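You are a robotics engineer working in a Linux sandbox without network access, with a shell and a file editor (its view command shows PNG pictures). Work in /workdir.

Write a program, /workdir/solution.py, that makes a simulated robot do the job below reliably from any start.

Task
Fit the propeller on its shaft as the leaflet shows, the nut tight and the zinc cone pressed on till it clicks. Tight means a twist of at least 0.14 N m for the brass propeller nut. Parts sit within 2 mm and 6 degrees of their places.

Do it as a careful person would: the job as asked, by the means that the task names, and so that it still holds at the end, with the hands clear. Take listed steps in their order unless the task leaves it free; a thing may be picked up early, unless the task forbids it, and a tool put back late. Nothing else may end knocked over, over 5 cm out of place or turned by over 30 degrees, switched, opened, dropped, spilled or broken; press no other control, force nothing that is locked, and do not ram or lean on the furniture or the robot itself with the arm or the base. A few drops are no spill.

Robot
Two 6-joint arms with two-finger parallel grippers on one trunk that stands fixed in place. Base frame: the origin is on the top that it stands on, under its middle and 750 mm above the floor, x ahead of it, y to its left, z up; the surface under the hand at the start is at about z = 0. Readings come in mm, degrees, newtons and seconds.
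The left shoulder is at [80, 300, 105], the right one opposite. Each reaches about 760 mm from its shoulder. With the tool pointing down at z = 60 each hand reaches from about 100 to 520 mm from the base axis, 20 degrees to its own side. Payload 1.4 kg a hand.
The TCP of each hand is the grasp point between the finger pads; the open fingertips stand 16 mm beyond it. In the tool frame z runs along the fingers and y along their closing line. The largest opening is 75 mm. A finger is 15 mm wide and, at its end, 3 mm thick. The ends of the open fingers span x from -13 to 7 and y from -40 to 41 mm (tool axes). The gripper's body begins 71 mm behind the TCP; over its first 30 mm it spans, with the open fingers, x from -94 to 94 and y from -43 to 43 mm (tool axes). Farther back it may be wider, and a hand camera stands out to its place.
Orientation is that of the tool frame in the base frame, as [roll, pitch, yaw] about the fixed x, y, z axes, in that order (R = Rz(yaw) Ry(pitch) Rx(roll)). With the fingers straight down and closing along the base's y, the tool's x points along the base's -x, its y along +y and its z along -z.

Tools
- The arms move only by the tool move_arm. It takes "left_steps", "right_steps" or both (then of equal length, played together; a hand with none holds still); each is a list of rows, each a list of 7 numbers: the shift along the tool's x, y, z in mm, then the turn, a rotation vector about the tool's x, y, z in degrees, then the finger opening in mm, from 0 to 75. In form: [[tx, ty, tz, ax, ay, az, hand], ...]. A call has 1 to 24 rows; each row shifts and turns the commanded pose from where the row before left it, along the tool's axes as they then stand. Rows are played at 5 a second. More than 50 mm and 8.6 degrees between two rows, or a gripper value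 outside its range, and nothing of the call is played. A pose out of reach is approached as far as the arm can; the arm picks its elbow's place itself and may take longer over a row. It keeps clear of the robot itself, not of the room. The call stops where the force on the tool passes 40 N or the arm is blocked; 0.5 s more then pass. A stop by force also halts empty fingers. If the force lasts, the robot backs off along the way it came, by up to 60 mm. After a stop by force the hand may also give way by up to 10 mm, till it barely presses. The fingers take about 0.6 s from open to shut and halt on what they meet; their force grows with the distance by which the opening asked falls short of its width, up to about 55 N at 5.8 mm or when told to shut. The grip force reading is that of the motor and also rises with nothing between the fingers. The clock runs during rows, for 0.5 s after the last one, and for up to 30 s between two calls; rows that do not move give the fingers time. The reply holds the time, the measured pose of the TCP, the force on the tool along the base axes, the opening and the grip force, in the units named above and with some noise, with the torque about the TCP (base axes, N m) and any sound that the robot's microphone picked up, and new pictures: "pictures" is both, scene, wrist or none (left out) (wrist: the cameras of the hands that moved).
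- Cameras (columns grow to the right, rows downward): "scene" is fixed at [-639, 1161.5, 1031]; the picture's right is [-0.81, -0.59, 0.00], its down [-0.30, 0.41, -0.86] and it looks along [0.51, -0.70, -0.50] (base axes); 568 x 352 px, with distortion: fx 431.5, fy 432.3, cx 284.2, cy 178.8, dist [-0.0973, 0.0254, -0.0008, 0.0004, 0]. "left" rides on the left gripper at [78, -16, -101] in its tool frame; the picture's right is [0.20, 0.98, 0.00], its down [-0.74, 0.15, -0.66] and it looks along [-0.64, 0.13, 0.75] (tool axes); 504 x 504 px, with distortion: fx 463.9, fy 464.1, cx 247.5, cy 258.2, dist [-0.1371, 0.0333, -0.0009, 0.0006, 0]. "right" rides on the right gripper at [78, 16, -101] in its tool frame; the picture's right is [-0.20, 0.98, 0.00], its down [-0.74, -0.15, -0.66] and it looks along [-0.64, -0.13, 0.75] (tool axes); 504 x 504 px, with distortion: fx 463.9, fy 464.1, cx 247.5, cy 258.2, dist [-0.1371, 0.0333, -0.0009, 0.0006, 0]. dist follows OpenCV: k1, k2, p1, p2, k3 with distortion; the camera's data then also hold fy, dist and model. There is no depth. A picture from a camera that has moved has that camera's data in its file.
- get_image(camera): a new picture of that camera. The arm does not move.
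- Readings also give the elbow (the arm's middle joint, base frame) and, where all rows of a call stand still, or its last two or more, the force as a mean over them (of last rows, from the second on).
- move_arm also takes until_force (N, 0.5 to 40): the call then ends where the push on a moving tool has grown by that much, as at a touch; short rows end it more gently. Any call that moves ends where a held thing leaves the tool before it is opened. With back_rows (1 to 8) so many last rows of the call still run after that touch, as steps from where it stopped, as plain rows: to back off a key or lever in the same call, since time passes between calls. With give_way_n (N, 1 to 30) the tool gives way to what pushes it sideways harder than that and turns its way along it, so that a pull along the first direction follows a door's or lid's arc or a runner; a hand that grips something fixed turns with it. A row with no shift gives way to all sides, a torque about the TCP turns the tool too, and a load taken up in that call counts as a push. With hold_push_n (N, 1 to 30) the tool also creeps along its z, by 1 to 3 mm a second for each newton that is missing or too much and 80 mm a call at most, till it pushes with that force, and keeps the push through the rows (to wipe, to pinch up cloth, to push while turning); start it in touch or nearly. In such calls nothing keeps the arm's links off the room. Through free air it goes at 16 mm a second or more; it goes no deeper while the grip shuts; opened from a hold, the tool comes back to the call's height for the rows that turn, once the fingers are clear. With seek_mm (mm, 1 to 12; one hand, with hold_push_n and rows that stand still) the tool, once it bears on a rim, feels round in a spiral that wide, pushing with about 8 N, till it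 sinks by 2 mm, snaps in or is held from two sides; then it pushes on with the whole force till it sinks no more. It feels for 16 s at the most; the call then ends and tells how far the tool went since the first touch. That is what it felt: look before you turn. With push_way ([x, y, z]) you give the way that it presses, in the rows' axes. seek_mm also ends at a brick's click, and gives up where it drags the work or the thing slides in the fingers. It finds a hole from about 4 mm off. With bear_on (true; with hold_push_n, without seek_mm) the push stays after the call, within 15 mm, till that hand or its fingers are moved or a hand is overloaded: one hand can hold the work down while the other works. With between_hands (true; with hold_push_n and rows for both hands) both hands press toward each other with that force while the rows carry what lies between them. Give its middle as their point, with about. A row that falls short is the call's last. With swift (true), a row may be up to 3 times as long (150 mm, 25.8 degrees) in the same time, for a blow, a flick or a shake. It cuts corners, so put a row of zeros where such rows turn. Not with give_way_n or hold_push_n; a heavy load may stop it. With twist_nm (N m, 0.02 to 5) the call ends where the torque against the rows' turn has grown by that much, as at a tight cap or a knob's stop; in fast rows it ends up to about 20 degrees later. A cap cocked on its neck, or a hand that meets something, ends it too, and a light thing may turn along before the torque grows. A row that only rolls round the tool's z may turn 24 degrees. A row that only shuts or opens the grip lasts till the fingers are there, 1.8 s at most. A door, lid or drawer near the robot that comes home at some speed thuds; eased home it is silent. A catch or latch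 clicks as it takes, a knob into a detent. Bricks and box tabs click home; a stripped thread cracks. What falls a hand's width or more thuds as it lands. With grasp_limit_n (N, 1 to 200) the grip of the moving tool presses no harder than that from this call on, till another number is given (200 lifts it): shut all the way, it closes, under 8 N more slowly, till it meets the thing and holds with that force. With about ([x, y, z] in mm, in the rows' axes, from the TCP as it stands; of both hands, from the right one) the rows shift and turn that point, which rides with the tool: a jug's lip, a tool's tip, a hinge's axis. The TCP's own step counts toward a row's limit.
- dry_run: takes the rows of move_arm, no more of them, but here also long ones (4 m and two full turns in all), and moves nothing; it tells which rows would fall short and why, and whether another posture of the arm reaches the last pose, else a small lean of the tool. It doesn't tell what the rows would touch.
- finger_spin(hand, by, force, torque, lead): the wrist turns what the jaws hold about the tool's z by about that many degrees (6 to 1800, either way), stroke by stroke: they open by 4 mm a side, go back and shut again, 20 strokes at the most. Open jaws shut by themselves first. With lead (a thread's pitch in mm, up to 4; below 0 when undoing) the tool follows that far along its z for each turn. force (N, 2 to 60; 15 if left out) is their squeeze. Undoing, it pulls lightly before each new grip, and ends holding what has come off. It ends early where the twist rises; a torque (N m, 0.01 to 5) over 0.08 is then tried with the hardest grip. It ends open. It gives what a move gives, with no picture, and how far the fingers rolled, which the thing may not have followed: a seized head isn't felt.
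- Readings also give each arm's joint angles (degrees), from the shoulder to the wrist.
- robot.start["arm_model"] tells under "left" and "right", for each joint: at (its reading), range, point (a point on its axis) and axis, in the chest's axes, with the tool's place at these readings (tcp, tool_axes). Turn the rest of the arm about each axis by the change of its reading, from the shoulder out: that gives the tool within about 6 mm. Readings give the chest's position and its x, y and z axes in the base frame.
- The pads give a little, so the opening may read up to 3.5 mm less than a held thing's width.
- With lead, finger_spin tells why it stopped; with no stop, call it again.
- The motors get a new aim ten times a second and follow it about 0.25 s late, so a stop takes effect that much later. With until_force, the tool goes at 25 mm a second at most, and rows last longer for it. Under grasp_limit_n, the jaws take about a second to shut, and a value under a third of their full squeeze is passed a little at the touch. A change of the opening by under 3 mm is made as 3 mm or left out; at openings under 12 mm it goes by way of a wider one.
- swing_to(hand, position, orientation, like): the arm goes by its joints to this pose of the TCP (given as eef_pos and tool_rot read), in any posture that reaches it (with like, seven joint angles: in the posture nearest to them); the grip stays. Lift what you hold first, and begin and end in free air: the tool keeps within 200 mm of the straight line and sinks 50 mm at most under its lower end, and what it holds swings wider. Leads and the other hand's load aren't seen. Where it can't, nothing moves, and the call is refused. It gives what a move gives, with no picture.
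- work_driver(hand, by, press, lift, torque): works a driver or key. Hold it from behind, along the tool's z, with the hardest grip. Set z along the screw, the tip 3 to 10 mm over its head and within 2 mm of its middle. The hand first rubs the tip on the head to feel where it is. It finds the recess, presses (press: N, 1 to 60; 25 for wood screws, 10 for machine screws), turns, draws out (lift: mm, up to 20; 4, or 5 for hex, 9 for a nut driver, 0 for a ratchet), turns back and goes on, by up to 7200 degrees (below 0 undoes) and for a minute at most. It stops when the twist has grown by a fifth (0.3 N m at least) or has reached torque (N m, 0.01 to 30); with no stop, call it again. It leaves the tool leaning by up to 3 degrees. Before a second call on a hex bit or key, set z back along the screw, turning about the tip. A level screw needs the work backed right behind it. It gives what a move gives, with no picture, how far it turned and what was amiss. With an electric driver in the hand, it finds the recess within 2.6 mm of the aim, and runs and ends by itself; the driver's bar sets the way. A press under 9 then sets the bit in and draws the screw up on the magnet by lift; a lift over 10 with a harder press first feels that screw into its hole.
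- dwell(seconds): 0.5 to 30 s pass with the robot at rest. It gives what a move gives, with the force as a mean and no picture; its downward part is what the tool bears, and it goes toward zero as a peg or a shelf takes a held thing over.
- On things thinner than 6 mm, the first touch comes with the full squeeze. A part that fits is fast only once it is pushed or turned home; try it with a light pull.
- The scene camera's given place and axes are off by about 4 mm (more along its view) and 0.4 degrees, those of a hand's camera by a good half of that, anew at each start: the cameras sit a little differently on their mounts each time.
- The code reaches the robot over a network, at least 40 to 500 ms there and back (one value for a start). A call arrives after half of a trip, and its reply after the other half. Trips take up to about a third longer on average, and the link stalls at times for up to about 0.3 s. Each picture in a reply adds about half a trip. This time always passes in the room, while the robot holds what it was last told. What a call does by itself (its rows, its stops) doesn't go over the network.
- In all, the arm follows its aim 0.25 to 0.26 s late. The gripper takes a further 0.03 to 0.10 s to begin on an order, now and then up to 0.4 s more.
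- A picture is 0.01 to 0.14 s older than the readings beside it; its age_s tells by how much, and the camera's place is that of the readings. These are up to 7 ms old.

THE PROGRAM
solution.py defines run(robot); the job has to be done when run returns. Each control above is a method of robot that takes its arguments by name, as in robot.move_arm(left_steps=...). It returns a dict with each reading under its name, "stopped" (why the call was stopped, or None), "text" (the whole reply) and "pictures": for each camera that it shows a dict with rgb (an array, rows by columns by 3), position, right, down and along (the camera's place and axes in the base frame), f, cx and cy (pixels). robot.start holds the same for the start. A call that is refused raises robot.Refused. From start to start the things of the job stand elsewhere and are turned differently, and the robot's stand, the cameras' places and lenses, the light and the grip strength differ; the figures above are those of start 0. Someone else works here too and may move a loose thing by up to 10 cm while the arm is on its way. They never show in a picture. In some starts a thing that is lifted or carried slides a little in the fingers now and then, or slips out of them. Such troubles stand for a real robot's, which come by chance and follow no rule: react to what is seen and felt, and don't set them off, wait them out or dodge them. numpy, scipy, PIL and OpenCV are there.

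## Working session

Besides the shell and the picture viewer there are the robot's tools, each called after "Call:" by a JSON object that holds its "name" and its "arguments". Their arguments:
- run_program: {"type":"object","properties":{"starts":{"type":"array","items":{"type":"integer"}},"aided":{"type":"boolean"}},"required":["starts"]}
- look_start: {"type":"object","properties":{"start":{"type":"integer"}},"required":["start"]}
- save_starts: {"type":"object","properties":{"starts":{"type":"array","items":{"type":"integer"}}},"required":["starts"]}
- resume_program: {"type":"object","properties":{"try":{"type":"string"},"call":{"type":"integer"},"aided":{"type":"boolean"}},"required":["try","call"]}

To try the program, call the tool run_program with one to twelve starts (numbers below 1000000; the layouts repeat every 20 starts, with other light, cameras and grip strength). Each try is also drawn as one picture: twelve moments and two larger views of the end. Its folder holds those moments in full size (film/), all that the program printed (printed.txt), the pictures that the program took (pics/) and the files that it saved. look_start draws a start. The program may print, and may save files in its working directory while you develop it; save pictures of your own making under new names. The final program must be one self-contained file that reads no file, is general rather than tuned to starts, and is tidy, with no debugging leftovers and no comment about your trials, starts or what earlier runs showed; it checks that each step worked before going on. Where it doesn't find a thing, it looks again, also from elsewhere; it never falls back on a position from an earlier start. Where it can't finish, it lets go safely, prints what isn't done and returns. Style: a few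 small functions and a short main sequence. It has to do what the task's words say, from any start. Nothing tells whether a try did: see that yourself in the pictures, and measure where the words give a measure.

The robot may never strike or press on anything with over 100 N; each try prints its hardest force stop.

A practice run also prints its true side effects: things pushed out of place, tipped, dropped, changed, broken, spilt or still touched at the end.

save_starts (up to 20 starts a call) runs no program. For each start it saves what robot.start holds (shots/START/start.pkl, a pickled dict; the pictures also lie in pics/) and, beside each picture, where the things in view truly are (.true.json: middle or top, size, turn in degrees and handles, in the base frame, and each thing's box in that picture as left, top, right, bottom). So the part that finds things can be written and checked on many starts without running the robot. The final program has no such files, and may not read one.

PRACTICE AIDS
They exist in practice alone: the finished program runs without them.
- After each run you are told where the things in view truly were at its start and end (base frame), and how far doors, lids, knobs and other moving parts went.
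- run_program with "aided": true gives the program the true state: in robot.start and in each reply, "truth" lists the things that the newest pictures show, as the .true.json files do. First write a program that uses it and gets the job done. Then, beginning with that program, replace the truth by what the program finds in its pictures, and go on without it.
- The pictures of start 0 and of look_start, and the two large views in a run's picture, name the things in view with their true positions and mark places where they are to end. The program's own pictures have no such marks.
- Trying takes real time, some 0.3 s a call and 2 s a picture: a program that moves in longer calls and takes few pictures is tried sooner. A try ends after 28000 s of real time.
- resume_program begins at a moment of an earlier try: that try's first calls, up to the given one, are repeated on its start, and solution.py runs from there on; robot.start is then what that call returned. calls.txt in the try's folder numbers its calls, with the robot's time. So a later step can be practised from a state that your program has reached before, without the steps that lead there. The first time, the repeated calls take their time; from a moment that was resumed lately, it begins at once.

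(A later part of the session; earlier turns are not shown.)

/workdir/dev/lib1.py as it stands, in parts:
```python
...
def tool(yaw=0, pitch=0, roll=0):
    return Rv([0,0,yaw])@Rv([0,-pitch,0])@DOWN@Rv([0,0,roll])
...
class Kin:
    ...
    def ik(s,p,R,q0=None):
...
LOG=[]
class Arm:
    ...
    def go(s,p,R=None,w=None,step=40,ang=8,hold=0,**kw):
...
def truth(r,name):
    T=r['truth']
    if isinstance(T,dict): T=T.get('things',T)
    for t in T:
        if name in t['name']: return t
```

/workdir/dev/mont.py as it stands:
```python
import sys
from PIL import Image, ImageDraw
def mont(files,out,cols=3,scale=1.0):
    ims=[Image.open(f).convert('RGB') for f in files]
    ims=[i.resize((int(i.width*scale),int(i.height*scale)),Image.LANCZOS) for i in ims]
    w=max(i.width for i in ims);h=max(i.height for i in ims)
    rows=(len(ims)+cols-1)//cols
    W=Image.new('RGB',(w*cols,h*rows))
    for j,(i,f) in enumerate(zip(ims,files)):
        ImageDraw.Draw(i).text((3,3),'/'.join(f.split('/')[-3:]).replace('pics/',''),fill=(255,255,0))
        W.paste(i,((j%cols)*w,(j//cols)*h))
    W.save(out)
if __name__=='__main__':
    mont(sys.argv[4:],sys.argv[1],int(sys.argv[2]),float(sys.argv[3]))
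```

View /workdir/pics/m.png

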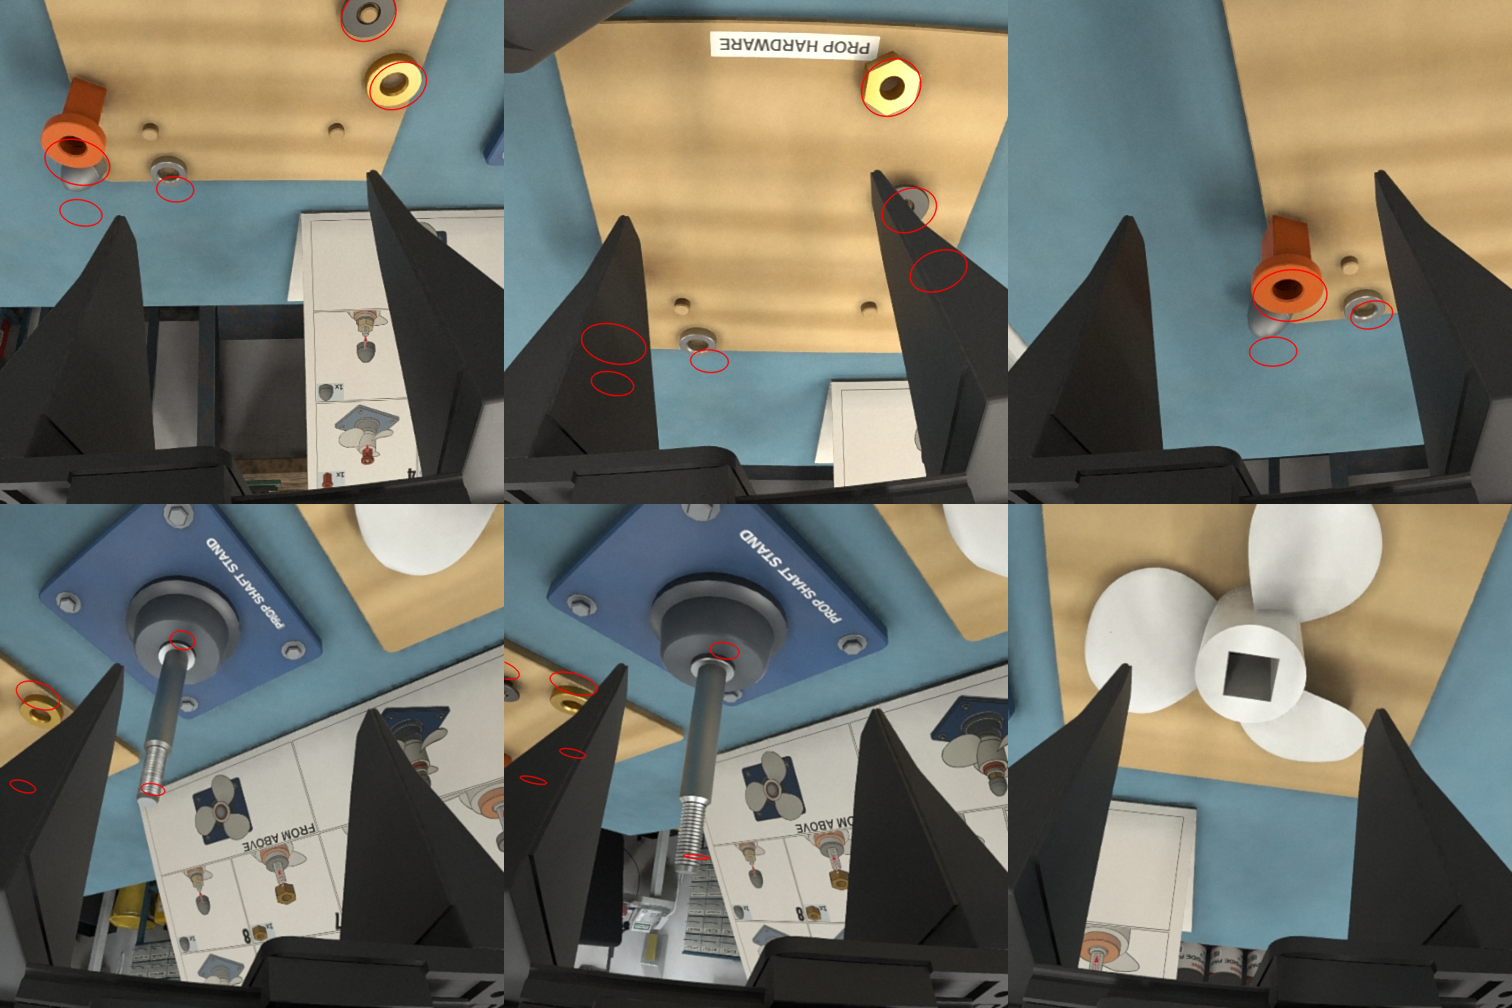

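View /workdir/runs/004_start0/film.png

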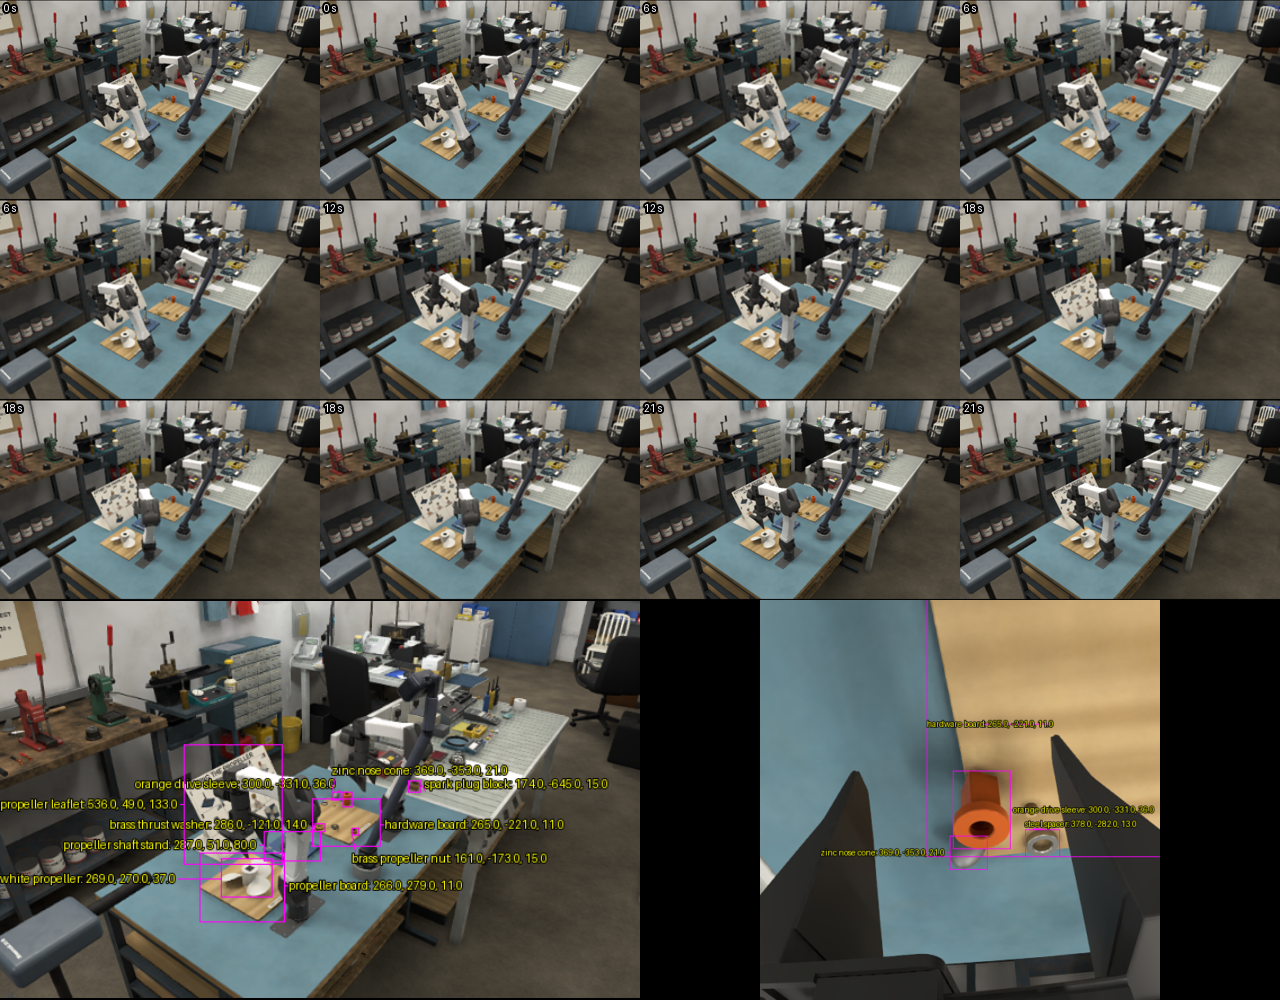

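```bash
cd /workdir; python3 -c "
import pickle
L=pickle.load(open('runs/004_start0/log.pkl','rb'))
print(L[2].keys()); print(L[2]['truth']); print(L[2]['pictures']['right'].keys())
import importlib
for m in ['numba','torch','sklearn','skimage','matplotlib','mujoco']:
    try: importlib.import_module(m); print(m,'yes')
    except Exception as e: print(m,'no')
"; python3 --version; which gcc cc
```

```text
dict_keys(['stopped', 'text', 't', 'left_eef_pos', 'left_tool_rot', 'left_contact_force', 'left_mean force', 'left_ft_torque', 'left_gripper_width', 'left_grip_force', 'left_joint angles', 'left_elbow', 'right_eef_pos', 'right_tool_rot', 'right_contact_force', 'right_mean force', 'right_ft_torque', 'right_gripper_width', 'right_grip_force', 'right_joint angles', 'right_elbow', "right joints allow a turn about the tool's z of", 'chest position', 'chest axes', 'truth', 'pictures'])
[{'name': 'propeller shaft stand', 'centre': [287.0, 51.0, 80.0], 'size': [160.0, 140.0, 160.0], 'yaw': -179.0, 'tilt': 0, 'foot_top_z': [0.0, 160.0]}, {'name': 'brass thrust washer', 'centre': [286.0, -121.0, 14.0], 'size': [38.0, 38.0, 9.0], 'yaw': 174.0, 'tilt': 0, 'foot_top_z': [9.0, 18.0]}, {'name': 'white propeller', 'centre': [269.0, 270.0, 37.0], 'size': [170.0, 175.0, 56.0], 'yaw': -90.0, 'tilt': 0, 'foot_top_z': [9.0, 65.0]}, {'name': 'orange drive sleeve', 'centre': [300.0, -331.0, 36.0], 'size': [40.0, 40.0, 53.0], 'yaw': 62.0, 'tilt': 0, 'foot_top_z': [9.0, 62.0]}, {'name': 'steel spacer', 'centre': [378.0, -282.0, 13.0], 'size': [30.0, 30.0, 8.0], 'yaw': -134.0, 'tilt': 0, 'foot_top_z': [9.0, 17.0]}, {'name': 'dark lock washer', 'centre': [235.0, -151.0, 18.0], 'size': [32.0, 32.0, 2.0], 'yaw': -90.0, 'tilt': 0, 'foot_top_z': [17.0, 20.0]}, {'name': 'brass propeller nut', 'centre':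 [161.0, -173.0, 15.0], 'size': [29.0, 25.0, 12.0], 'yaw': -61.0, 'tilt': 0, 'foot_top_z': [9.0, 21.0]}, {'name': 'zinc nose cone', 'centre': [369.0, -353.0, 21.0], 'size': [32.0, 32.0, 32.0], 'yaw': 72.0, 'tilt': 25, 'foot_top_z': [-2.0, 44.0]}, {'name': 'propeller board', 'centre': [266.0, 279.0, 11.0], 'size': [240.0, 260.0, 21.0], 'yaw': -90.0, 'tilt': 0, 'foot_top_z': [0.0, 21.0]}, {'name': 'hardware board', 'centre': [265.0, -221.0, 11.0], 'size': [240.0, 260.0, 22.0], 'yaw': -90.0, 'tilt': 0, 'foot_top_z': [0.0, 22.0]}, {'name': 'propeller leaflet', 'centre': [536.0, 49.0, 133.0], 'size': [420.0, 193.0, 265.0], 'yaw': -88.0, 'tilt': 0, 'foot_top_z': [0.0, 265.0]}]
dict_keys(['position', 'right', 'down', 'along', 'f', 'cx', 'cy', 'fy', 'dist', 'model', 'age_s', 'rgb'])
numba no
torch no
sklearn no
skimage no
matplotlib no
mujoco yes
Python 3.13.15which: no gcc in (/usr/local/sbin:/usr/local/bin:/usr/sbin:/usr/bin:/sbin:/bin)
which: no cc in (/usr/local/sbin:/usr/local/bin:/usr/sbin:/usr/bin:/sbin:/bin)
```

```bash
cd /workdir; cat dev/lib1.py > solution.py; cat >> solution.py <<'EOF'
def campose(side,p,R):
    s=1 if side=='left' else -1
    C=np.array([[0.2*s,0.98,0],[-0.74,0.15*s,-0.66],[-0.64,0.13*s,0.75]]).T
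    return p+R@np.array([78,-16*s,-101]), R@C
def run(robot):
    L=Arm(robot,'left'); R=Arm(robot,'right')
    S=np.array(truth(robot.start,'stand')['centre'])
    rng=np.random.default_rng(0)
    for A,sg in ((L,1),(R,-1)):
        A.go([300,sg*280,200],tool(0,20))
        base=np.array([60,sg*300,0.]); d=S-base; d[2]=0; d/=np.linalg.norm(d); az=np.degrees(np.arctan2(d[1],d[0]))
        poses=[]
        while len(poses)<18:
            Rt=tool(az+rng.uniform(-50,50),rng.uniform(-10,40),rng.uniform(-30,30))
            c,C=campose(A.side,np.zeros(3),Rt)
            v=C@np.array([rng.uniform(-.15,.15),rng.uniform(-.3,-.1),1]); v/=np.linalg.norm(v)
            p=np.r_[S[:2],60]-v*rng.uniform(200,330)-c
            if p[2]<100 or (p-S)@d>-50 or p[0]>400: continue
            q,m=A.K.ik(p,Rt)
            if m>3 and q[2]<135: poses.append((p,Rt))
        for p,Rt in poses: A.go(p,Rt,hold=1,pictures='wrist')
        A.go([300,sg*280,200],tool(0,20))
    # look at each other
    R.go([300,-120,240],tool(0,35))
    L.go([300,150,260],tool(-90,45),hold=1,pictures='wrist')
    L.go([300,120,230],tool(-90,50),hold=1,pictures='wrist')
    R.go([300,-100,240],tool(0,35),w=30,hold=3,pictures='both')
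    R.go([300,-100,240],tool(0,35,90),w=30,hold=3,pictures='both')
    R.go([300,-100,240],tool(0,35,0),w=0,hold=3,pictures='both')
    pickle.dump(LOG,open('log.pkl','wb'))
EOF
```

```text
(no output)
```

Call:
{"name": "run_program", "arguments": {"starts": [0,5,10], "aided": true}}

```text
start 0: the program ran to its end; ended at 96 s after 44 calls; force stops 0; side effects: none; picture: runs/005_start0/film.png
truly, at the start (base frame, mm): propeller shaft stand middle [287.0, 51.0, 80.0], turned -179.0 degrees; brass thrust washer middle [286.0, -121.0, 14.0], turned 174.0 degrees; white propeller middle [269.0, 270.0, 37.0], turned -90.0 degrees; orange drive sleeve middle [300.0, -331.0, 36.0], turned 62.0 degrees; steel spacer middle [378.0, -282.0, 13.0], turned -134.0 degrees; brass propeller nut middle [161.0, -173.0, 15.0], turned -61.0 degrees; zinc nose cone middle [369.0, -353.0, 21.0], turned 72.0 degrees; propeller board middle [266.0, 279.0, 11.0], turned -90.0 degrees; hardware board middle [265.0, -221.0, 11.0], turned -90.0 degrees; propeller leaflet middle [536.0, 49.0, 133.0], turned -88.0 degrees; spark plug block middle [174.0, -645.0, 15.0], turned -180.0 degrees
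truly, at the end (base frame, mm): propeller shaft stand middle [287.0, 51.0, 80.0], turned -179.0 degrees; brass thrust washer middle [286.0, -121.0, 14.0], turned 174.0 degrees; white propeller middle [269.0, 270.0, 37.0], turned -90.0 degrees; orange drive sleeve middle [300.0, -331.0, 36.0], turned 62.0 degrees; steel spacer middle [378.0, -282.0, 13.0], turned -134.0 degrees; dark lock washer middle [235.0, -151.0, 18.0], turned -90.0 degrees; brass propeller nut middle [161.0, -173.0, 15.0], turned -61.0 degrees; zinc nose cone middle [369.0, -353.0, 21.0], turned 72.0 degrees; hardware board middle [265.0, -221.0, 11.0], turned -90.0 degrees; propeller board middle [266.0, 279.0, 11.0], turned -90.0 degrees; propeller leaflet middle [536.0, 49.0, 133.0], turned -88.0 degrees
2.6  85.3 -17.3]
right t 62.7 cmd [217.9  29.4 101.4] err [-1.  -1.1  0.2] rot [-0.5  0.2  0.5] F [1.4, 0.3, 0.0] w 75.0 J [ 70.    4.6 107.3  43.1 112.   42.2]
right t 65.6 cmd [289.5 -38.6 205.3] err [ 0.7 -0.7 -0.6] rot [ 0.3 -0.3 -0.5] F [-2.1, -1.5, -1.6] w 75.0 J [ 49.2  11.5  72.9  80.6  79.6 -51.7]
right t 67.3 cmd [226.1 -21.  179.8] err [-1.7 -0.1 -0.3] rot [-0.3  0.3  0.7] F [-0.2, 1.6, 0.6] w 75.0 J [ 57.1   2.7  89.4  67.4  81.6 -14.2]
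right t 69.5 cmd [156.3   6.7 150.6] err [ 0.9 -0.1 -0.5] rot [-0.1 -0.1 -0. ] F [0.4, 2.0, -0.2] w 75.0 J [ 76.2 -15.1 118.   41.5 108.5  49.1]
right t 70.8 cmd [220.4   4.1 154.4] err [ 0.4 -0.3  0.8] rot [ 0.7 -0.5 -0.8] F [-1.8, -1.2, -2.0] w 75.0 J [ 65.    1.   98.   57.1 105.6  40.8]
right t 73.5 cmd [248.3  -0.6 128.9] err [-0.6  0.3  0.2] rot [-0.1  0.1 -0. ] F [-1.7, -1.8, -1.3] w 75.0 J [ 61.2  16.2  84.4  68.2  90.3 -25.5]
right t 75.2 cmd [283.1 -88.6 139.6] err [ 1.3  0.9 -1.1] rot [-0.4  0.3  0.1] F [1.1, 1.4, 0.0] w 75.0 J [ 36.5  -4.  106.5  59.3  64.8 -58.2]
right t 76.6 cmd [297.1 -31.9 111.4] err [-2.4 -0.4  0.4] rot [0.5 0.1 0.9] F [-0.9, -1.0, -1.2] w 75.0 J [ 42.8   8.2  99.6  52.7  69.  -33.7]
right t 79.7 cmd [173.6  38.  152.6] err [1.5 2.2 0.8] rot [-0.2  0.2 -0.2] F [0.4, -0.7, 0.6] w 75.0 J [ 71.2   9.8  87.   69.9 103.9  72.9]
right t 83.0 cmd [317.4 -48.2 123.3] err [ 0.1 -1.2 -0.1] rot [ 0.  -0.3 -0.7] F [-1.2, -2.0, -2.4] w 75.0 J [ 35.8  12.9  91.5  62.7  60.6 -49. ]
right t 84.4 cmd [277.1 -63.7 163.3] err [-1.3  0.1  0. ] rot [0.1 0.5 0.6] F [1.9, 1.0, 1.0] w 75.0 J [ 46.5  -5.8 103.   57.9  76.7 -48.7]
right t 87.7 cmd [ 300. -280.  200.] err [ 0.  -0.9  1.6] rot [-0.2 -0.7  0. ] F [-0.8, -0.5, -2.4] w 75.0 J [  5.1 -13.6  98.8  74.2  92.    4.7]
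right t 89.4 cmd [ 300. -120.  240.] err [ 1.1  2.  -0.4] rot [ 0.1  0.5 -0.1] F [0.1, 0.4, 0.8] w 75.0 J [ 44.8  -5.6  86.   73.6 113.5  39.5]
UNREACHABLE [300. 150. 260.] [ 15.  -3.  81.  88.  47. -69.] -0.19276180436142454
left t 92.7 cmd [300. 120. 230.] err [ 1.4 -0.4 -0.4] rot [ 0.  -0.1  0.3] F [-0.9, -0.2, -1.0] w 75.0 J [ 18.6  -7.5  94.6  71.7  43.6 -61.9]
right t 94.1 cmd [ 300. -100.  240.] err [0.  0.3 0. ] rot [ 0.2 -0.2  0.3] F [-0.4, -0.8, -1.7] w 29.8 J [ 47.9  -3.2  83.8  73.9 115.   41.8]
UNREACHABLE [ 300. -100.  240.] [ 47. -17. 101.  71. 115. 131.] -13.469030511604387
right t 95.7 cmd [ 300. -100.  240.] err [ 0.6 -0.9  0.2] rot [-0.2  0.  -0.4] F [-0.4, -1.1, -1.0] w 0.0 J [ 47.9  -2.8  83.2  74.7 115.5  42.4]

start 5: the program ran to its end; ended at 101 s after 44 calls; force stops 0; side effects: none; picture: runs/005_start5/film.png
truly, at the start (base frame, mm): propeller shaft stand middle [211.0, 52.0, 80.0], turned -69.0 degrees; brass thrust washer middle [422.0, -108.0, 14.0], turned 165.0 degrees; white propeller middle [330.0, 303.0, 37.0], turned -90.0 degrees; orange drive sleeve middle [351.0, -166.0, 36.0], turned 16.0 degrees; steel spacer middle [226.0, -112.0, 13.0], turned -166.0 degrees; dark lock washer middle [296.0, -118.0, 18.0], turned -90.0 degrees; brass propeller nut middle [358.0, -289.0, 15.0], turned -12.0 degrees; zinc nose cone middle [417.0, -284.0, 25.0], turned 10.0 degrees; propeller board middle [327.0, 312.0, 11.0], turned -90.0 degrees; hardware board middle [326.0, -188.0, 11.0], turned -90.0 degrees; propeller leaflet middle [590.0, 60.0, 133.0], turned -89.0 degrees
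truly, at the end (base frame, mm): propeller shaft stand middle [211.0, 52.0, 80.0], turned -69.0 degrees; brass thrust washer middle [422.0, -108.0, 14.0], turned 165.0 degrees; white propeller middle [330.0, 303.0, 37.0], turned -90.0 degrees; orange drive sleeve middle [351.0, -166.0, 36.0], turned 16.0 degrees; steel spacer middle [226.0, -112.0, 13.0], turned -166.0 degrees; dark lock washer middle [296.0, -118.0, 18.0], turned -90.0 degrees; brass propeller nut middle [358.0, -289.0, 15.0], turned -12.0 degrees; zinc nose cone middle [417.0, -284.0, 25.0], turned 10.0 degrees; hardware board middle [326.0, -188.0, 11.0], turned -90.0 degrees; propeller board middle [327.0, 312.0, 11.0], turned -90.0 degrees; propeller leaflet middle [590.0, 60.0, 133.0], turned -89.0 degrees
truly, parts that move: plug tester hood turns from 0 (shut) to 100 (open) degrees: -0 at the start, -0 to -0 on the way, -0 at the end; spark plug tester test key slides from 0 (shut) to 2 (open) mm: -0 at the start, -0 to -0 on the way, -0 at the end
  3.4  82.1  79.6  79.2 -52.2]
right t 67.1 cmd [163.1 -29.2 179.8] err [ 0.2 -0.5 -0.2] rot [-0.5  0.2  1.1] F [-0.6, 2.4, 1.6] w 75.0 J [ 66.4  -4.5  96.5  67.9  81.4 -14.9]
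right t 69.5 cmd [ 89.6 -13.6 150.6] err [-0.   0.8 -0.2] rot [ 0.   0.1 -0.1] F [-0.4, 1.1, 1.5] w 75.0 J [ 89.1 -22.3 122.6  44.9 110.2  52. ]
right t 70.9 cmd [153.2  -5.4 154.4] err [2.2 1.3 0.6] rot [ 0.7 -0.1 -1. ] F [0.0, -1.6, -0.6] w 75.0 J [ 75.3  -5.8 104.5  57.9 105.8  41.7]
right t 73.7 cmd [181.6  -5.4 128.9] err [-1.  -1.2  0.5] rot [-0.3 -0.2  0.1] F [-0.3, -2.4, -2.1] w 75.0 J [ 71.4   8.1  94.2  66.5  90.8 -25.1]
right t 75.5 cmd [230.6 -86.3 139.6] err [ 1.8  0.2 -0.3] rot [-0.3  0.  -0. ] F [0.8, 0.2, -0.1] w 75.0 J [ 43.1 -11.  112.3  61.6  63.9 -61.4]
right t 77.1 cmd [234.9 -28.  111.4] err [-2.7 -0.3 -1.6] rot [0.1 0.4 0.7] F [-0.6, -1.2, -1.0] w 75.0 J [ 51.    1.4 107.4  52.6  68.6 -35. ]
right t 80.4 cmd [101.4  20.2 152.6] err [ 2.9  1.6 -0. ] rot [ 0.2 -0.4  1.4] F [0.3, -1.5, -1.2] w 75.0 J [ 82.2   1.7  96.4  68.  104.3  72.5]
right t 83.8 cmd [257.6 -40.7 123.3] err [-0.2 -2.2  0.2] rot [-0.1 -0.3 -0.9] F [-1.4, -1.4, 0.3] w 75.0 J [ 43.2   6.   99.5  62.9  60.3 -51.3]
right t 85.5 cmd [220.5 -62.8 163.3] err [-0.  -1.6 -0.6] rot [-0.1  0.6  0.8] F [1.4, 1.1, 0.0] w 75.0 J [ 54.3 -13.  109.1  59.7  75.9 -50.8]
right t 87.5 cmd [192.4 -13.5 149.1] err [1.2 1.2 1.4] rot [ 0.4 -0.5 -0. ] F [-0.5, -1.9, -1.2] w 75.0 J [62.4  2.6 95.9 63.2 82.6 -8.6]
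right t 89.7 cmd [ 84.5  21.3 153. ] err [ 2.2 -0.3 -0.4] rot [-0.1  0.4  1.4] F [0.7, -0.4, 0.4] w 75.0 J [ 88.    0.3  98.1  64.2 107.5  56. ]
right t 92.7 cmd [ 300. -280.  200.] err [-1.2 -0.3  1.5] rot [-0.3 -0.3 -0.8] F [0.9, -0.8, 1.8] w 75.0 J [  5.3 -13.4  98.6  74.7  92.3   5.6]
right t 94.5 cmd [ 300. -120.  240.] err [-3.6 -0.6 -1.9] rot [0.1 0.4 0.6] F [0.4, 1.8, 2.2] w 75.0 J [ 45.1  -7.   87.6  73.2 113.5  39. ]
UNREACHABLE [300. 150. 260.] [ 15.  -4.  81.  88.  47. -70.] -0.24823085928564126
left t 97.9 cmd [300. 120. 230.] err [1.  0.1 0.5] rot [ 0.  -0.1  0.2] F [-1.0, 0.3, -2.1] w 75.0 J [ 18.6  -7.4  94.3  72.2  43.5 -62.2]
right t 99.5 cmd [ 300. -100.  240.] err [0.8 0.7 1.1] rot [ 0.2 -0.2 -0.1] F [-0.6, -0.8, -0.8] w 30.3 J [ 47.9  -2.9  83.2  74.3 115.2  42.3]
UNREACHABLE [ 300. -100.  240.] [ 47. -17. 101.  71. 115. 131.] -13.455843056176462
right t 101.2 cmd [ 300. -100.  240.] err [ 0.5 -0.9  0.9] rot [-0.  -0.  -0.2] F [0.0, -0.1, -1.2] w 0.0 J [ 47.7  -2.9  83.1  74.7 115.2  42.3]

start 10: the program ran to its end; ended at 98 s after 44 calls; force stops 0; side effects: none; picture: runs/005_start10/film.png
truly, at the start (base frame, mm): propeller shaft stand middle [211.0, -61.0, 80.0], turned 7.0 degrees; brass thrust washer middle [336.0, -188.0, 14.0], turned -177.0 degrees; white propeller middle [319.0, 216.0, 37.0], turned -90.0 degrees; orange drive sleeve middle [467.0, -229.0, 25.0], turned 162.0 degrees; steel spacer middle [399.0, -388.0, 13.0], turned 25.0 degrees; dark lock washer middle [285.0, -205.0, 18.0], turned -90.0 degrees; brass propeller nut middle [429.0, -315.0, 15.0], turned 130.0 degrees; zinc nose cone middle [214.0, -221.0, 25.0], turned 93.0 degrees; hardware board middle [315.0, -275.0, 11.0],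 turned -90.0 degrees; propeller board middle [315.0, 225.0, 11.0], turned -90.0 degrees; propeller leaflet middle [585.0, -25.0, 133.0], turned -90.0 degrees; used spark plug middle [260.0, -695.0, 45.0], turned -180.0 degrees; used spark plug middle [224.0, -695.0, 45.0], turned -180.0 degrees
truly, at the end (base frame, mm): propeller shaft stand middle [211.0, -61.0, 80.0], turned 7.0 degrees; brass thrust washer middle [336.0, -188.0, 14.0], turned -177.0 degrees; white propeller middle [319.0, 216.0, 37.0], turned -90.0 degrees; orange drive sleeve middle [467.0, -229.0, 25.0], turned 162.0 degrees; steel spacer middle [399.0, -388.0, 13.0], turned 25.0 degrees; dark lock washer middle [285.0, -205.0, 18.0], turned -90.0 degrees; brass propeller nut middle [429.0, -315.0, 15.0], turned 130.0 degrees; zinc nose cone middle [214.0, -221.0, 25.0], turned 93.0 degrees; propeller board middle [315.0, 225.0, 11.0], turned -90.0 degrees; hardware board middle [315.0, -275.0, 11.0], turned -90.0 degrees; propeller leaflet middle [585.0, -25.0, 133.0], turned -90.0 degrees
.2 cmd [142.1 -83.3 101.4] err [ 2.  -1.5 -2. ] rot [-0.5  0.3  0.9] F [0.4, -0.2, 0.0] w 74.9 J [ 78.5 -23.8 130.9  51.1 114.9  49.8]
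right t 66.2 cmd [ 214.4 -150.6  205.3] err [-0.5  1.5 -0.1] rot [ 0.4 -0.6 -0.8] F [-0.1, 0.0, -1.1] w 74.9 J [ 45.2 -17.   99.7  82.8  78.6 -55.9]
right t 67.9 cmd [ 150.9 -133.6  179.8] err [-1.7 -2.1  1.1] rot [-0.1  0.5  0.7] F [0.4, 0.1, -0.4] w 74.9 J [ 57.  -26.3 111.8  74.1  81.1 -14.7]
right t 70.2 cmd [  80.8 -106.7  150.6] err [-0.9 -0.3  1. ] rot [-0.2 -0.2  0. ] F [0.7, 0.5, 0.9] w 74.9 J [ 98.3 -40.3 129.3  63.8 120.   69.1]
right t 71.6 cmd [ 144.9 -108.6  154.4] err [ 2.1 -0.1 -1.2] rot [ 0.7 -0.2 -0.7] F [-1.0, -0.7, -0.7] w 74.9 J [ 70.9 -27.4 119.8  65.3 107.3  45.9]
right t 74.3 cmd [ 172.9 -113.1  128.9] err [ 0.5 -0.3  0.4] rot [-0.2 -0.1 -0. ] F [0.1, -0.2, -0.3] w 74.9 J [ 64.1 -13.4 114.7  67.5  91.  -23.2]
right t 76.0 cmd [ 208.6 -200.6  139.6] err [0.  0.2 0.7] rot [-0.4  0.1  0.1] F [-0.5, 0.8, -0.7] w 74.9 J [ 19.6 -28.3 122.7  76.2  60.6 -77.5]
right t 77.6 cmd [ 222.  -143.8  111.4] err [-3.1  0.7 -1.8] rot [0.2 0.3 0.5] F [-1.3, -0.2, -0.7] w 74.9 J [ 34.5 -19.  124.3  58.9  66.5 -42.5]
right t 80.8 cmd [ 97.8 -75.2 152.6] err [ 1.8 -1.4  1.1] rot [ 0.1 -0.2  0.1] F [0.6, -1.2, -0.6] w 74.9 J [ 81.  -18.6 113.   74.3 106.1  81.8]
right t 84.2 cmd [ 242.5 -159.9  123.3] err [-0.5  1.8 -0.9] rot [-0.4  0.  -0.8] F [-1.1, 0.8, 0.2] w 74.9 J [ 24.8 -11.1 115.8  69.5  59.  -62. ]
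right t 85.8 cmd [ 202.3 -175.8  163.3] err [0.2 0.5 2.5] rot [ 0.9 -0.1  0.6] F [0.4, 0.2, 1.3] w 74.9 J [ 36.6 -33.8 120.4  70.3  72.2 -58.6]
right t 89.2 cmd [ 300. -280.  200.] err [-0.6 -1.4  1.2] rot [-0.8 -0.1  0.6] F [-1.8, 0.4, -1.9] w 74.9 J [  5.3 -13.2  98.5  74.7  92.3   4.2]
right t 90.9 cmd [ 300. -120.  240.] err [ 4.3 -0.7  0.5] rot [ 0.2  0.4 -0.1] F [-0.5, -1.0, -2.6] w 74.9 J [ 43.9  -5.7  85.9  73.3 113.1  38.6]
UNREACHABLE [300. 150. 260.] [ 15.  -4.  81.  88.  47. -69.] -0.1678797596592858
left t 94.1 cmd [300. 120. 230.] err [-0.9  2.1  0.4] rot [ 0.2 -0.1  1. ] F [-2.1, -0.5, -1.8] w 74.9 J [ 18.4  -8.4  95.1  71.7  43.9 -61.3]
right t 95.7 cmd [ 300. -100.  240.] err [-2.5  0.2  0.1] rot [-0.  -0.  -0.3] F [-0.9, -0.8, -1.4] w 29.7 J [ 48.4  -3.1  83.5  74.8 115.5  43. ]
UNREACHABLE [ 300. -100.  240.] [ 47. -17. 101.  71. 115. 131.] -13.44456922704262
right t 97.3 cmd [ 300. -100.  240.] err [-0.8 -0.9 -0.7] rot [-0.2 -0.1 -0.5] F [-0.3, 0.8, 1.4] w 0.0 J [ 48.1  -3.1  83.7  74.5 115.6  42.8]
```

```bash
cd /workdir; ls runs
```

```text
002_start1
003_start0
004_start0
005_start0
005_start10
005_start5
```

```bash
cd /workdir; ls runs/005_start0/pics/*.png | tail -8; python3 dev/mont.py pics/m.png 3 1 $(ls runs/005_start0/pics/*.png | grep -v scene | tail -5) runs/005_start0/pics/005_left.png
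```

```text
runs/005_start0/pics/050_right.png
runs/005_start0/pics/051_right.png
runs/005_start0/pics/053_right.png
runs/005_start0/pics/057_left.png
runs/005_start0/pics/058_right.png
runs/005_start0/pics/058_scene.png
runs/005_start0/pics/059_right.png
runs/005_start0/pics/059_scene.png
```

View /workdir/pics/m.png

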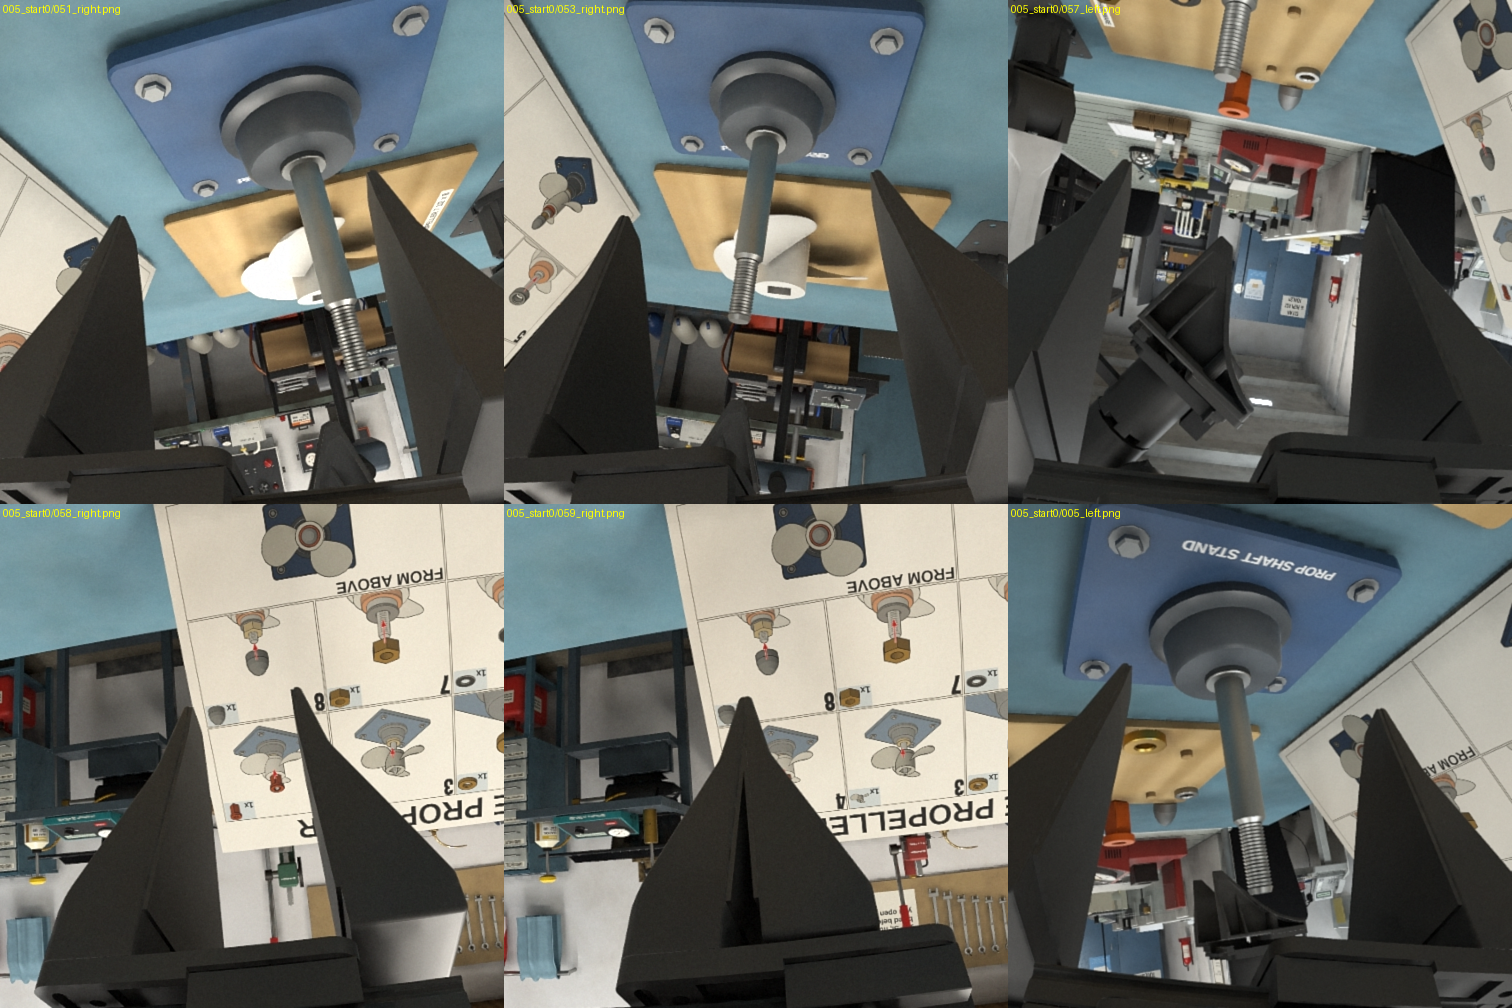

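```bash
cd /workdir; cat > dev/vis.py <<'EOF'
import numpy as np, cv2
from scipy.spatial.transform import Rotation as Rot
def rv(R): return Rot.from_matrix(R).as_rotvec(degrees=True)
def Rv(v): return Rot.from_rotvec(v,degrees=True).as_matrix()
def pose(R=np.eye(3),p=(0,0,0)):
    T=np.eye(4);T[:3,:3]=R;T[:3,3]=p;return T
inv=np.linalg.inv
def tf(T,P): return np.asarray(P,float)@T[:3,:3].T+T[:3,3]
def unit(v): return v/np.linalg.norm(v,axis=-1,keepdims=True)
def campose(c): return pose(Rot.from_matrix(np.c_[c['right'],c['down'],c['along']]).as_matrix(),c['position'])
class Pic:
    def __init__(s,c):
        K=np.array([[c['f'],0,c['cx']],[0,c['fy'],c['cy']],[0,0,1]])
        s.K=K; s.dist=np.array(c['dist'],float); s.rgb=c['rgb']; s.T=campose(c)
        s.h,s.w=s.rgb.shape[:2]
        f=cv2.GaussianBlur(np.sqrt(s.rgb.astype(np.float32)+8)*16,(0,0),0.8)
        s.gx=cv2.Sobel(f,-1,1,0,scale=1/8); s.gy=cv2.Sobel(f,-1,0,1,scale=1/8)
        s.free=np.ones((s.h,s.w),bool)
    def proj(s,P):
        z=np.maximum(P[...,2],1); x=P[...,0]/z; y=P[...,1]/z
        k1,k2,p1,p2,k3=s.dist; r2=np.minimum(x*x+y*y,1.5); f=1+r2*(k1+r2*(k2+r2*k3))
        return np.stack([s.K[0,0]*(x*f+2*p1*x*y+p2*(r2+2*x*x))+s.K[0,2], s.K[1,1]*(y*f+p1*(r2+2*y*y)+2*p2*x*y)+s.K[1,2]],-1)
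    def ray(s,uv):
        xy=cv2.undistortPoints(np.array(uv,float).reshape(-1,1,2),s.K,s.dist)[:,0]
        return np.c_[xy,np.ones(len(xy))]
    def ok(s,uv):
        i=np.round(uv).astype(int); m=(i[...,0]>2)&(i[...,0]<s.w-3)&(i[...,1]>2)&(i[...,1]<s.h-3)
        return m&s.free[np.clip(i[...,1],0,s.h-1),np.clip(i[...,0],0,s.w-1)]
    def edge(s,uv,n):
        u=uv.astype(np.float32)
        gx=cv2.remap(s.gx,u[...,0],u[...,1],cv2.INTER_CUBIC); gy=cv2.remap(s.gy,u[...,0],u[...,1],cv2.INTER_CUBIC)
        a=np.linalg.norm(gx*n[...,:1]+gy*n[...,1:],axis=-1); b=np.linalg.norm(gx*n[...,1:]-gy*n[...,:1],axis=-1)
        return np.maximum(a-b,0)*s.ok(uv)
class Body:
    def __init__(s,prof,sides=0,hole=False,at=(0,0),aspect=1.,lines=True):
        s.z,s.r=np.array(prof,float).T; s.sides=sides; s.hole=hole; s.at=np.array([*at,0.]); s.k=np.array([1,aspect,1.]); s.lines=lines
    def inside(s,P,m):
        P=(P-s.at)/s.k
        if s.sides:
            a=np.arange(s.sides)*2*np.pi/s.sides; r=(P[...,:1]*np.cos(a)+P[...,1:2]*np.sin(a)).max(-1)
        else: r=np.hypot(P[...,0],P[...,1])
        return (P[...,2]>s.z[0]+m)&(P[...,2]<s.z[-1]-m)&(r<np.interp(P[...,2],s.z+1e-6*np.arange(len(s.z)),s.r)-m)
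    def edges(s,eye,step,counts=None):
        P=[];D=[]
        def line(a,b,e=0.):
            n=max(1,int(np.linalg.norm((b-a)*s.k)/step)); t=e+(1-2*e)*(np.arange(n)[:,None]+.5)/n
            P.append(a+t*(b-a)); D.append(np.tile(b-a,(n,1)))
        slope=np.arctan2(np.diff(s.r),np.diff(s.z)); bend=np.abs(np.diff(np.r_[np.pi/2,slope,-np.pi/2]))
        if s.sides:
            a=(np.arange(s.sides+1)+.5)*2*np.pi/s.sides; U=np.c_[np.cos(a),np.sin(a),0*a]/np.cos(np.pi/s.sides)
        for i,(z,r) in enumerate(zip(s.z,s.r)):
            Z=np.array([0,0,z])
            if bend[i]>0.45 and r>1:
                if s.sides:
                    for j in range(s.sides): line(U[j]*r+Z,U[j+1]*r+Z,.06)
                else:
                    b=np.linspace(0,2*np.pi,int(2*np.pi*r/step)+1)[1:]
                    P.append(np.c_[r*np.cos(b),r*np.sin(b),0*b+z]); D.append(np.c_[-np.sin(b),np.cos(b),0*b])
            if i and z>s.z[i-1]+.5 and s.lines:
                Z0=np.array([0,0,s.z[i-1]])
                if s.sides: V=U[1:]
                else:
                    e=eye-s.at; c=(r+np.tan(slope[i-1])*(e[2]-z))/np.hypot(e[0],e[1])
                    if abs(c)>=1 or s.hole: continue
                    b=np.arctan2(e[1],e[0])+np.arccos(c)*np.array([1,-1]); V=np.c_[np.cos(b),np.sin(b),0*b]
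                for u in V: line(u*s.r[i-1]+Z0,u*r+Z)
        return np.vstack(P)*s.k+s.at,unit(np.vstack(D)*s.k)
STEPS=np.cumsum(0.5*1.07**np.arange(46))
def solid(model,P,m=.2):
    ins=np.zeros(P.shape[:-1],bool)
    for b in model:
        ins=ins&~b.inside(P,-m) if b.hole else ins|b.inside(P,m)
    return ins
def outline(model,pic,T,step=2.):
    eye=inv(T)[:3,3]
    E=[b.edges(eye,step) for b in model]; P=np.vstack([e[0] for e in E]); D=np.vstack([e[1] for e in E])
    k=pic.ok(pic.proj(tf(T,P))); P=P[k];D=D[k]
    k=~solid(model,P[:,None]+unit(eye-P)[:,None]*STEPS[:,None]).any(1)
    return P[k],D[k]
def normals(pic,T,P,D):
    uv=pic.proj(tf(T,P)); t=unit(pic.proj(tf(T,P+.2*D))-uv+1e-9)
    return uv,np.c_[-t[:,1],t[:,0]]
def match(pic,uv,n,reach):
    o=np.arange(-reach-.5,reach+.6,.5)
    g=pic.edge(uv[:,None]+o[:,None]*n[:,None],n[:,None])
    c=g[:,1:-1]; peak=(c>=g[:,:-2])&(c>g[:,2:])
    v=peak*(c/(c+6))*np.exp(-.5*(o[1:-1]/(reach*.7))**2)
    j=v.argmax(1);i=np.arange(len(j)); a,b,c=g[i,j],g[i,j+1],g[i,j+2]
    d=o[j+1]+.25*(a-c)/np.minimum(a-2*b+c,-1e-6)
    return np.clip(d,-reach-1,reach+1),(v[i,j]>0)*(b*b/(b*b+16))
def jac(pic,T,P,uv,n):
    Q=tf(T,P); G=np.stack([((pic.proj(Q+.05*e)-uv)*n).sum(1)/.05 for e in np.eye(3)],1)@T[:3,:3]
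    return np.c_[G,np.cross(P,G)*np.pi/180]
def step6(x): return pose(Rv(x[3:]),x[:3])
def fit(model,pic,T,sig=(10,10,10,5,5,5),reaches=(8,6,4,3,2,2),step=2.):
    T0=T; W=np.diag(1/np.array(sig,float)**2)
    for reach in reaches:
        P,D=outline(model,pic,T,step)
        if len(P)<10: return T,0,W
        uv,n=normals(pic,T,P,D); d,w=match(pic,uv,n,reach); J=jac(pic,T,P,uv,n)
        E=inv(T)@T0; x0=np.r_[E[:3,3],rv(E[:3,:3])]; x=np.zeros(6)
        for sc in (1,.5,.25,.2):
            r=d-J@x; ww=w/(1+(r/max(.5,reach*sc))**2)**2
            H=J.T@(J*ww[:,None])+W; x=np.linalg.solve(H,J.T@(ww*d)+W@x0)
        T=T@step6(x)
    return T,float(np.mean(w*np.exp(-.5*((d-J@x)/.7)**2))),H
def shift(model,pic,T,rad=24,step=4.):
    P,D=outline(model,pic,T,step); uv,n=normals(pic,T,P,D)
    g=np.arange(-rad,rad+1,1.5); S=np.stack(np.meshgrid(g,g),-1).reshape(-1,2)
    e=pic.edge(uv[:,None]+S,n[:,None]); sc=(e/(e+6)).mean(0); s=S[sc.argmax()]
    a,b=unit(pic.ray([uv.mean(0),uv.mean(0)+s]))
    return pose(Rv(np.degrees(np.cross(a,b))))@T
def draw(model,pic,T,im=None,col=(255,0,0),s=1):
    im=cv2.resize(pic.rgb,None,fx=s,fy=s,interpolation=cv2.INTER_CUBIC) if im is None else im
    P,D=outline(model,pic,T,1.5)
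    for u in pic.proj(tf(T,P)): cv2.circle(im,tuple(np.int32(((u+.5)*s-.5)*16)),8,col,-1,cv2.LINE_AA,4)
    return im
EOF
cat > dev/t1.py <<'EOF'
import sys,pickle;sys.path.insert(0,'dev')
from vis import *
def STAND(g):
    return [Body([(0,80),(g['h'],80)],4,aspect=70/80,lines=False),
      Body([(g['h'],g['r0']),(g['z1'],g['r0']),(g['z2'],g['r2']),(g['z3'],g['r3'])]),
      Body([(g['z3'],g['rc']),(g['z4'],g['rc'])]),Body([(g['z4'],8),(g['z5'],8),(g['z6'],g['rt']),(g['z7'],g['rt']),(160,g['r8'])])]
g=dict(h=10,r0=40,z1=14,z2=20,r2=33,z3=46,r3=29,rc=12,z4=48,z5=124,z6=127,rt=6,z7=158,r8=5)
if __name__=='__main__':
  L=pickle.load(open('runs/005_start0/log.pkl','rb'))
  ims=[]
  for r in [L[i] for i in (1,3,8,20,25,33)]:
    (n,c),=r['pictures'].items(); pic=Pic(c); pic.free=cv2.dilate(np.uint8(cv2.blur(pic.rgb,(5,5)).max(2)<52),np.ones((5,5)))==0
    T=inv(pic.T)@pose(Rv([0,0,-179]),[287,51,0]); M=STAND(g)
    T=shift(M,pic,T,30); T,s,H=fit(M,pic,T,reaches=(12,10,8,6,4,3,2)); print(s)
    ims.append(draw(M,pic,T))
  cv2.imwrite('pics/m.png',np.vstack([np.hstack(ims[:3]),np.hstack(ims[3:])])[...,::-1])
EOF
time python3 dev/t1.py
```

```text
0.4812217317992904
0.5131015145098532
0.4933456862009227
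0.4855792821945483
0.24759317844784834
0.566969582175438
real	0m1.708s
user	0m1.695s
sys	0m0.214s
```

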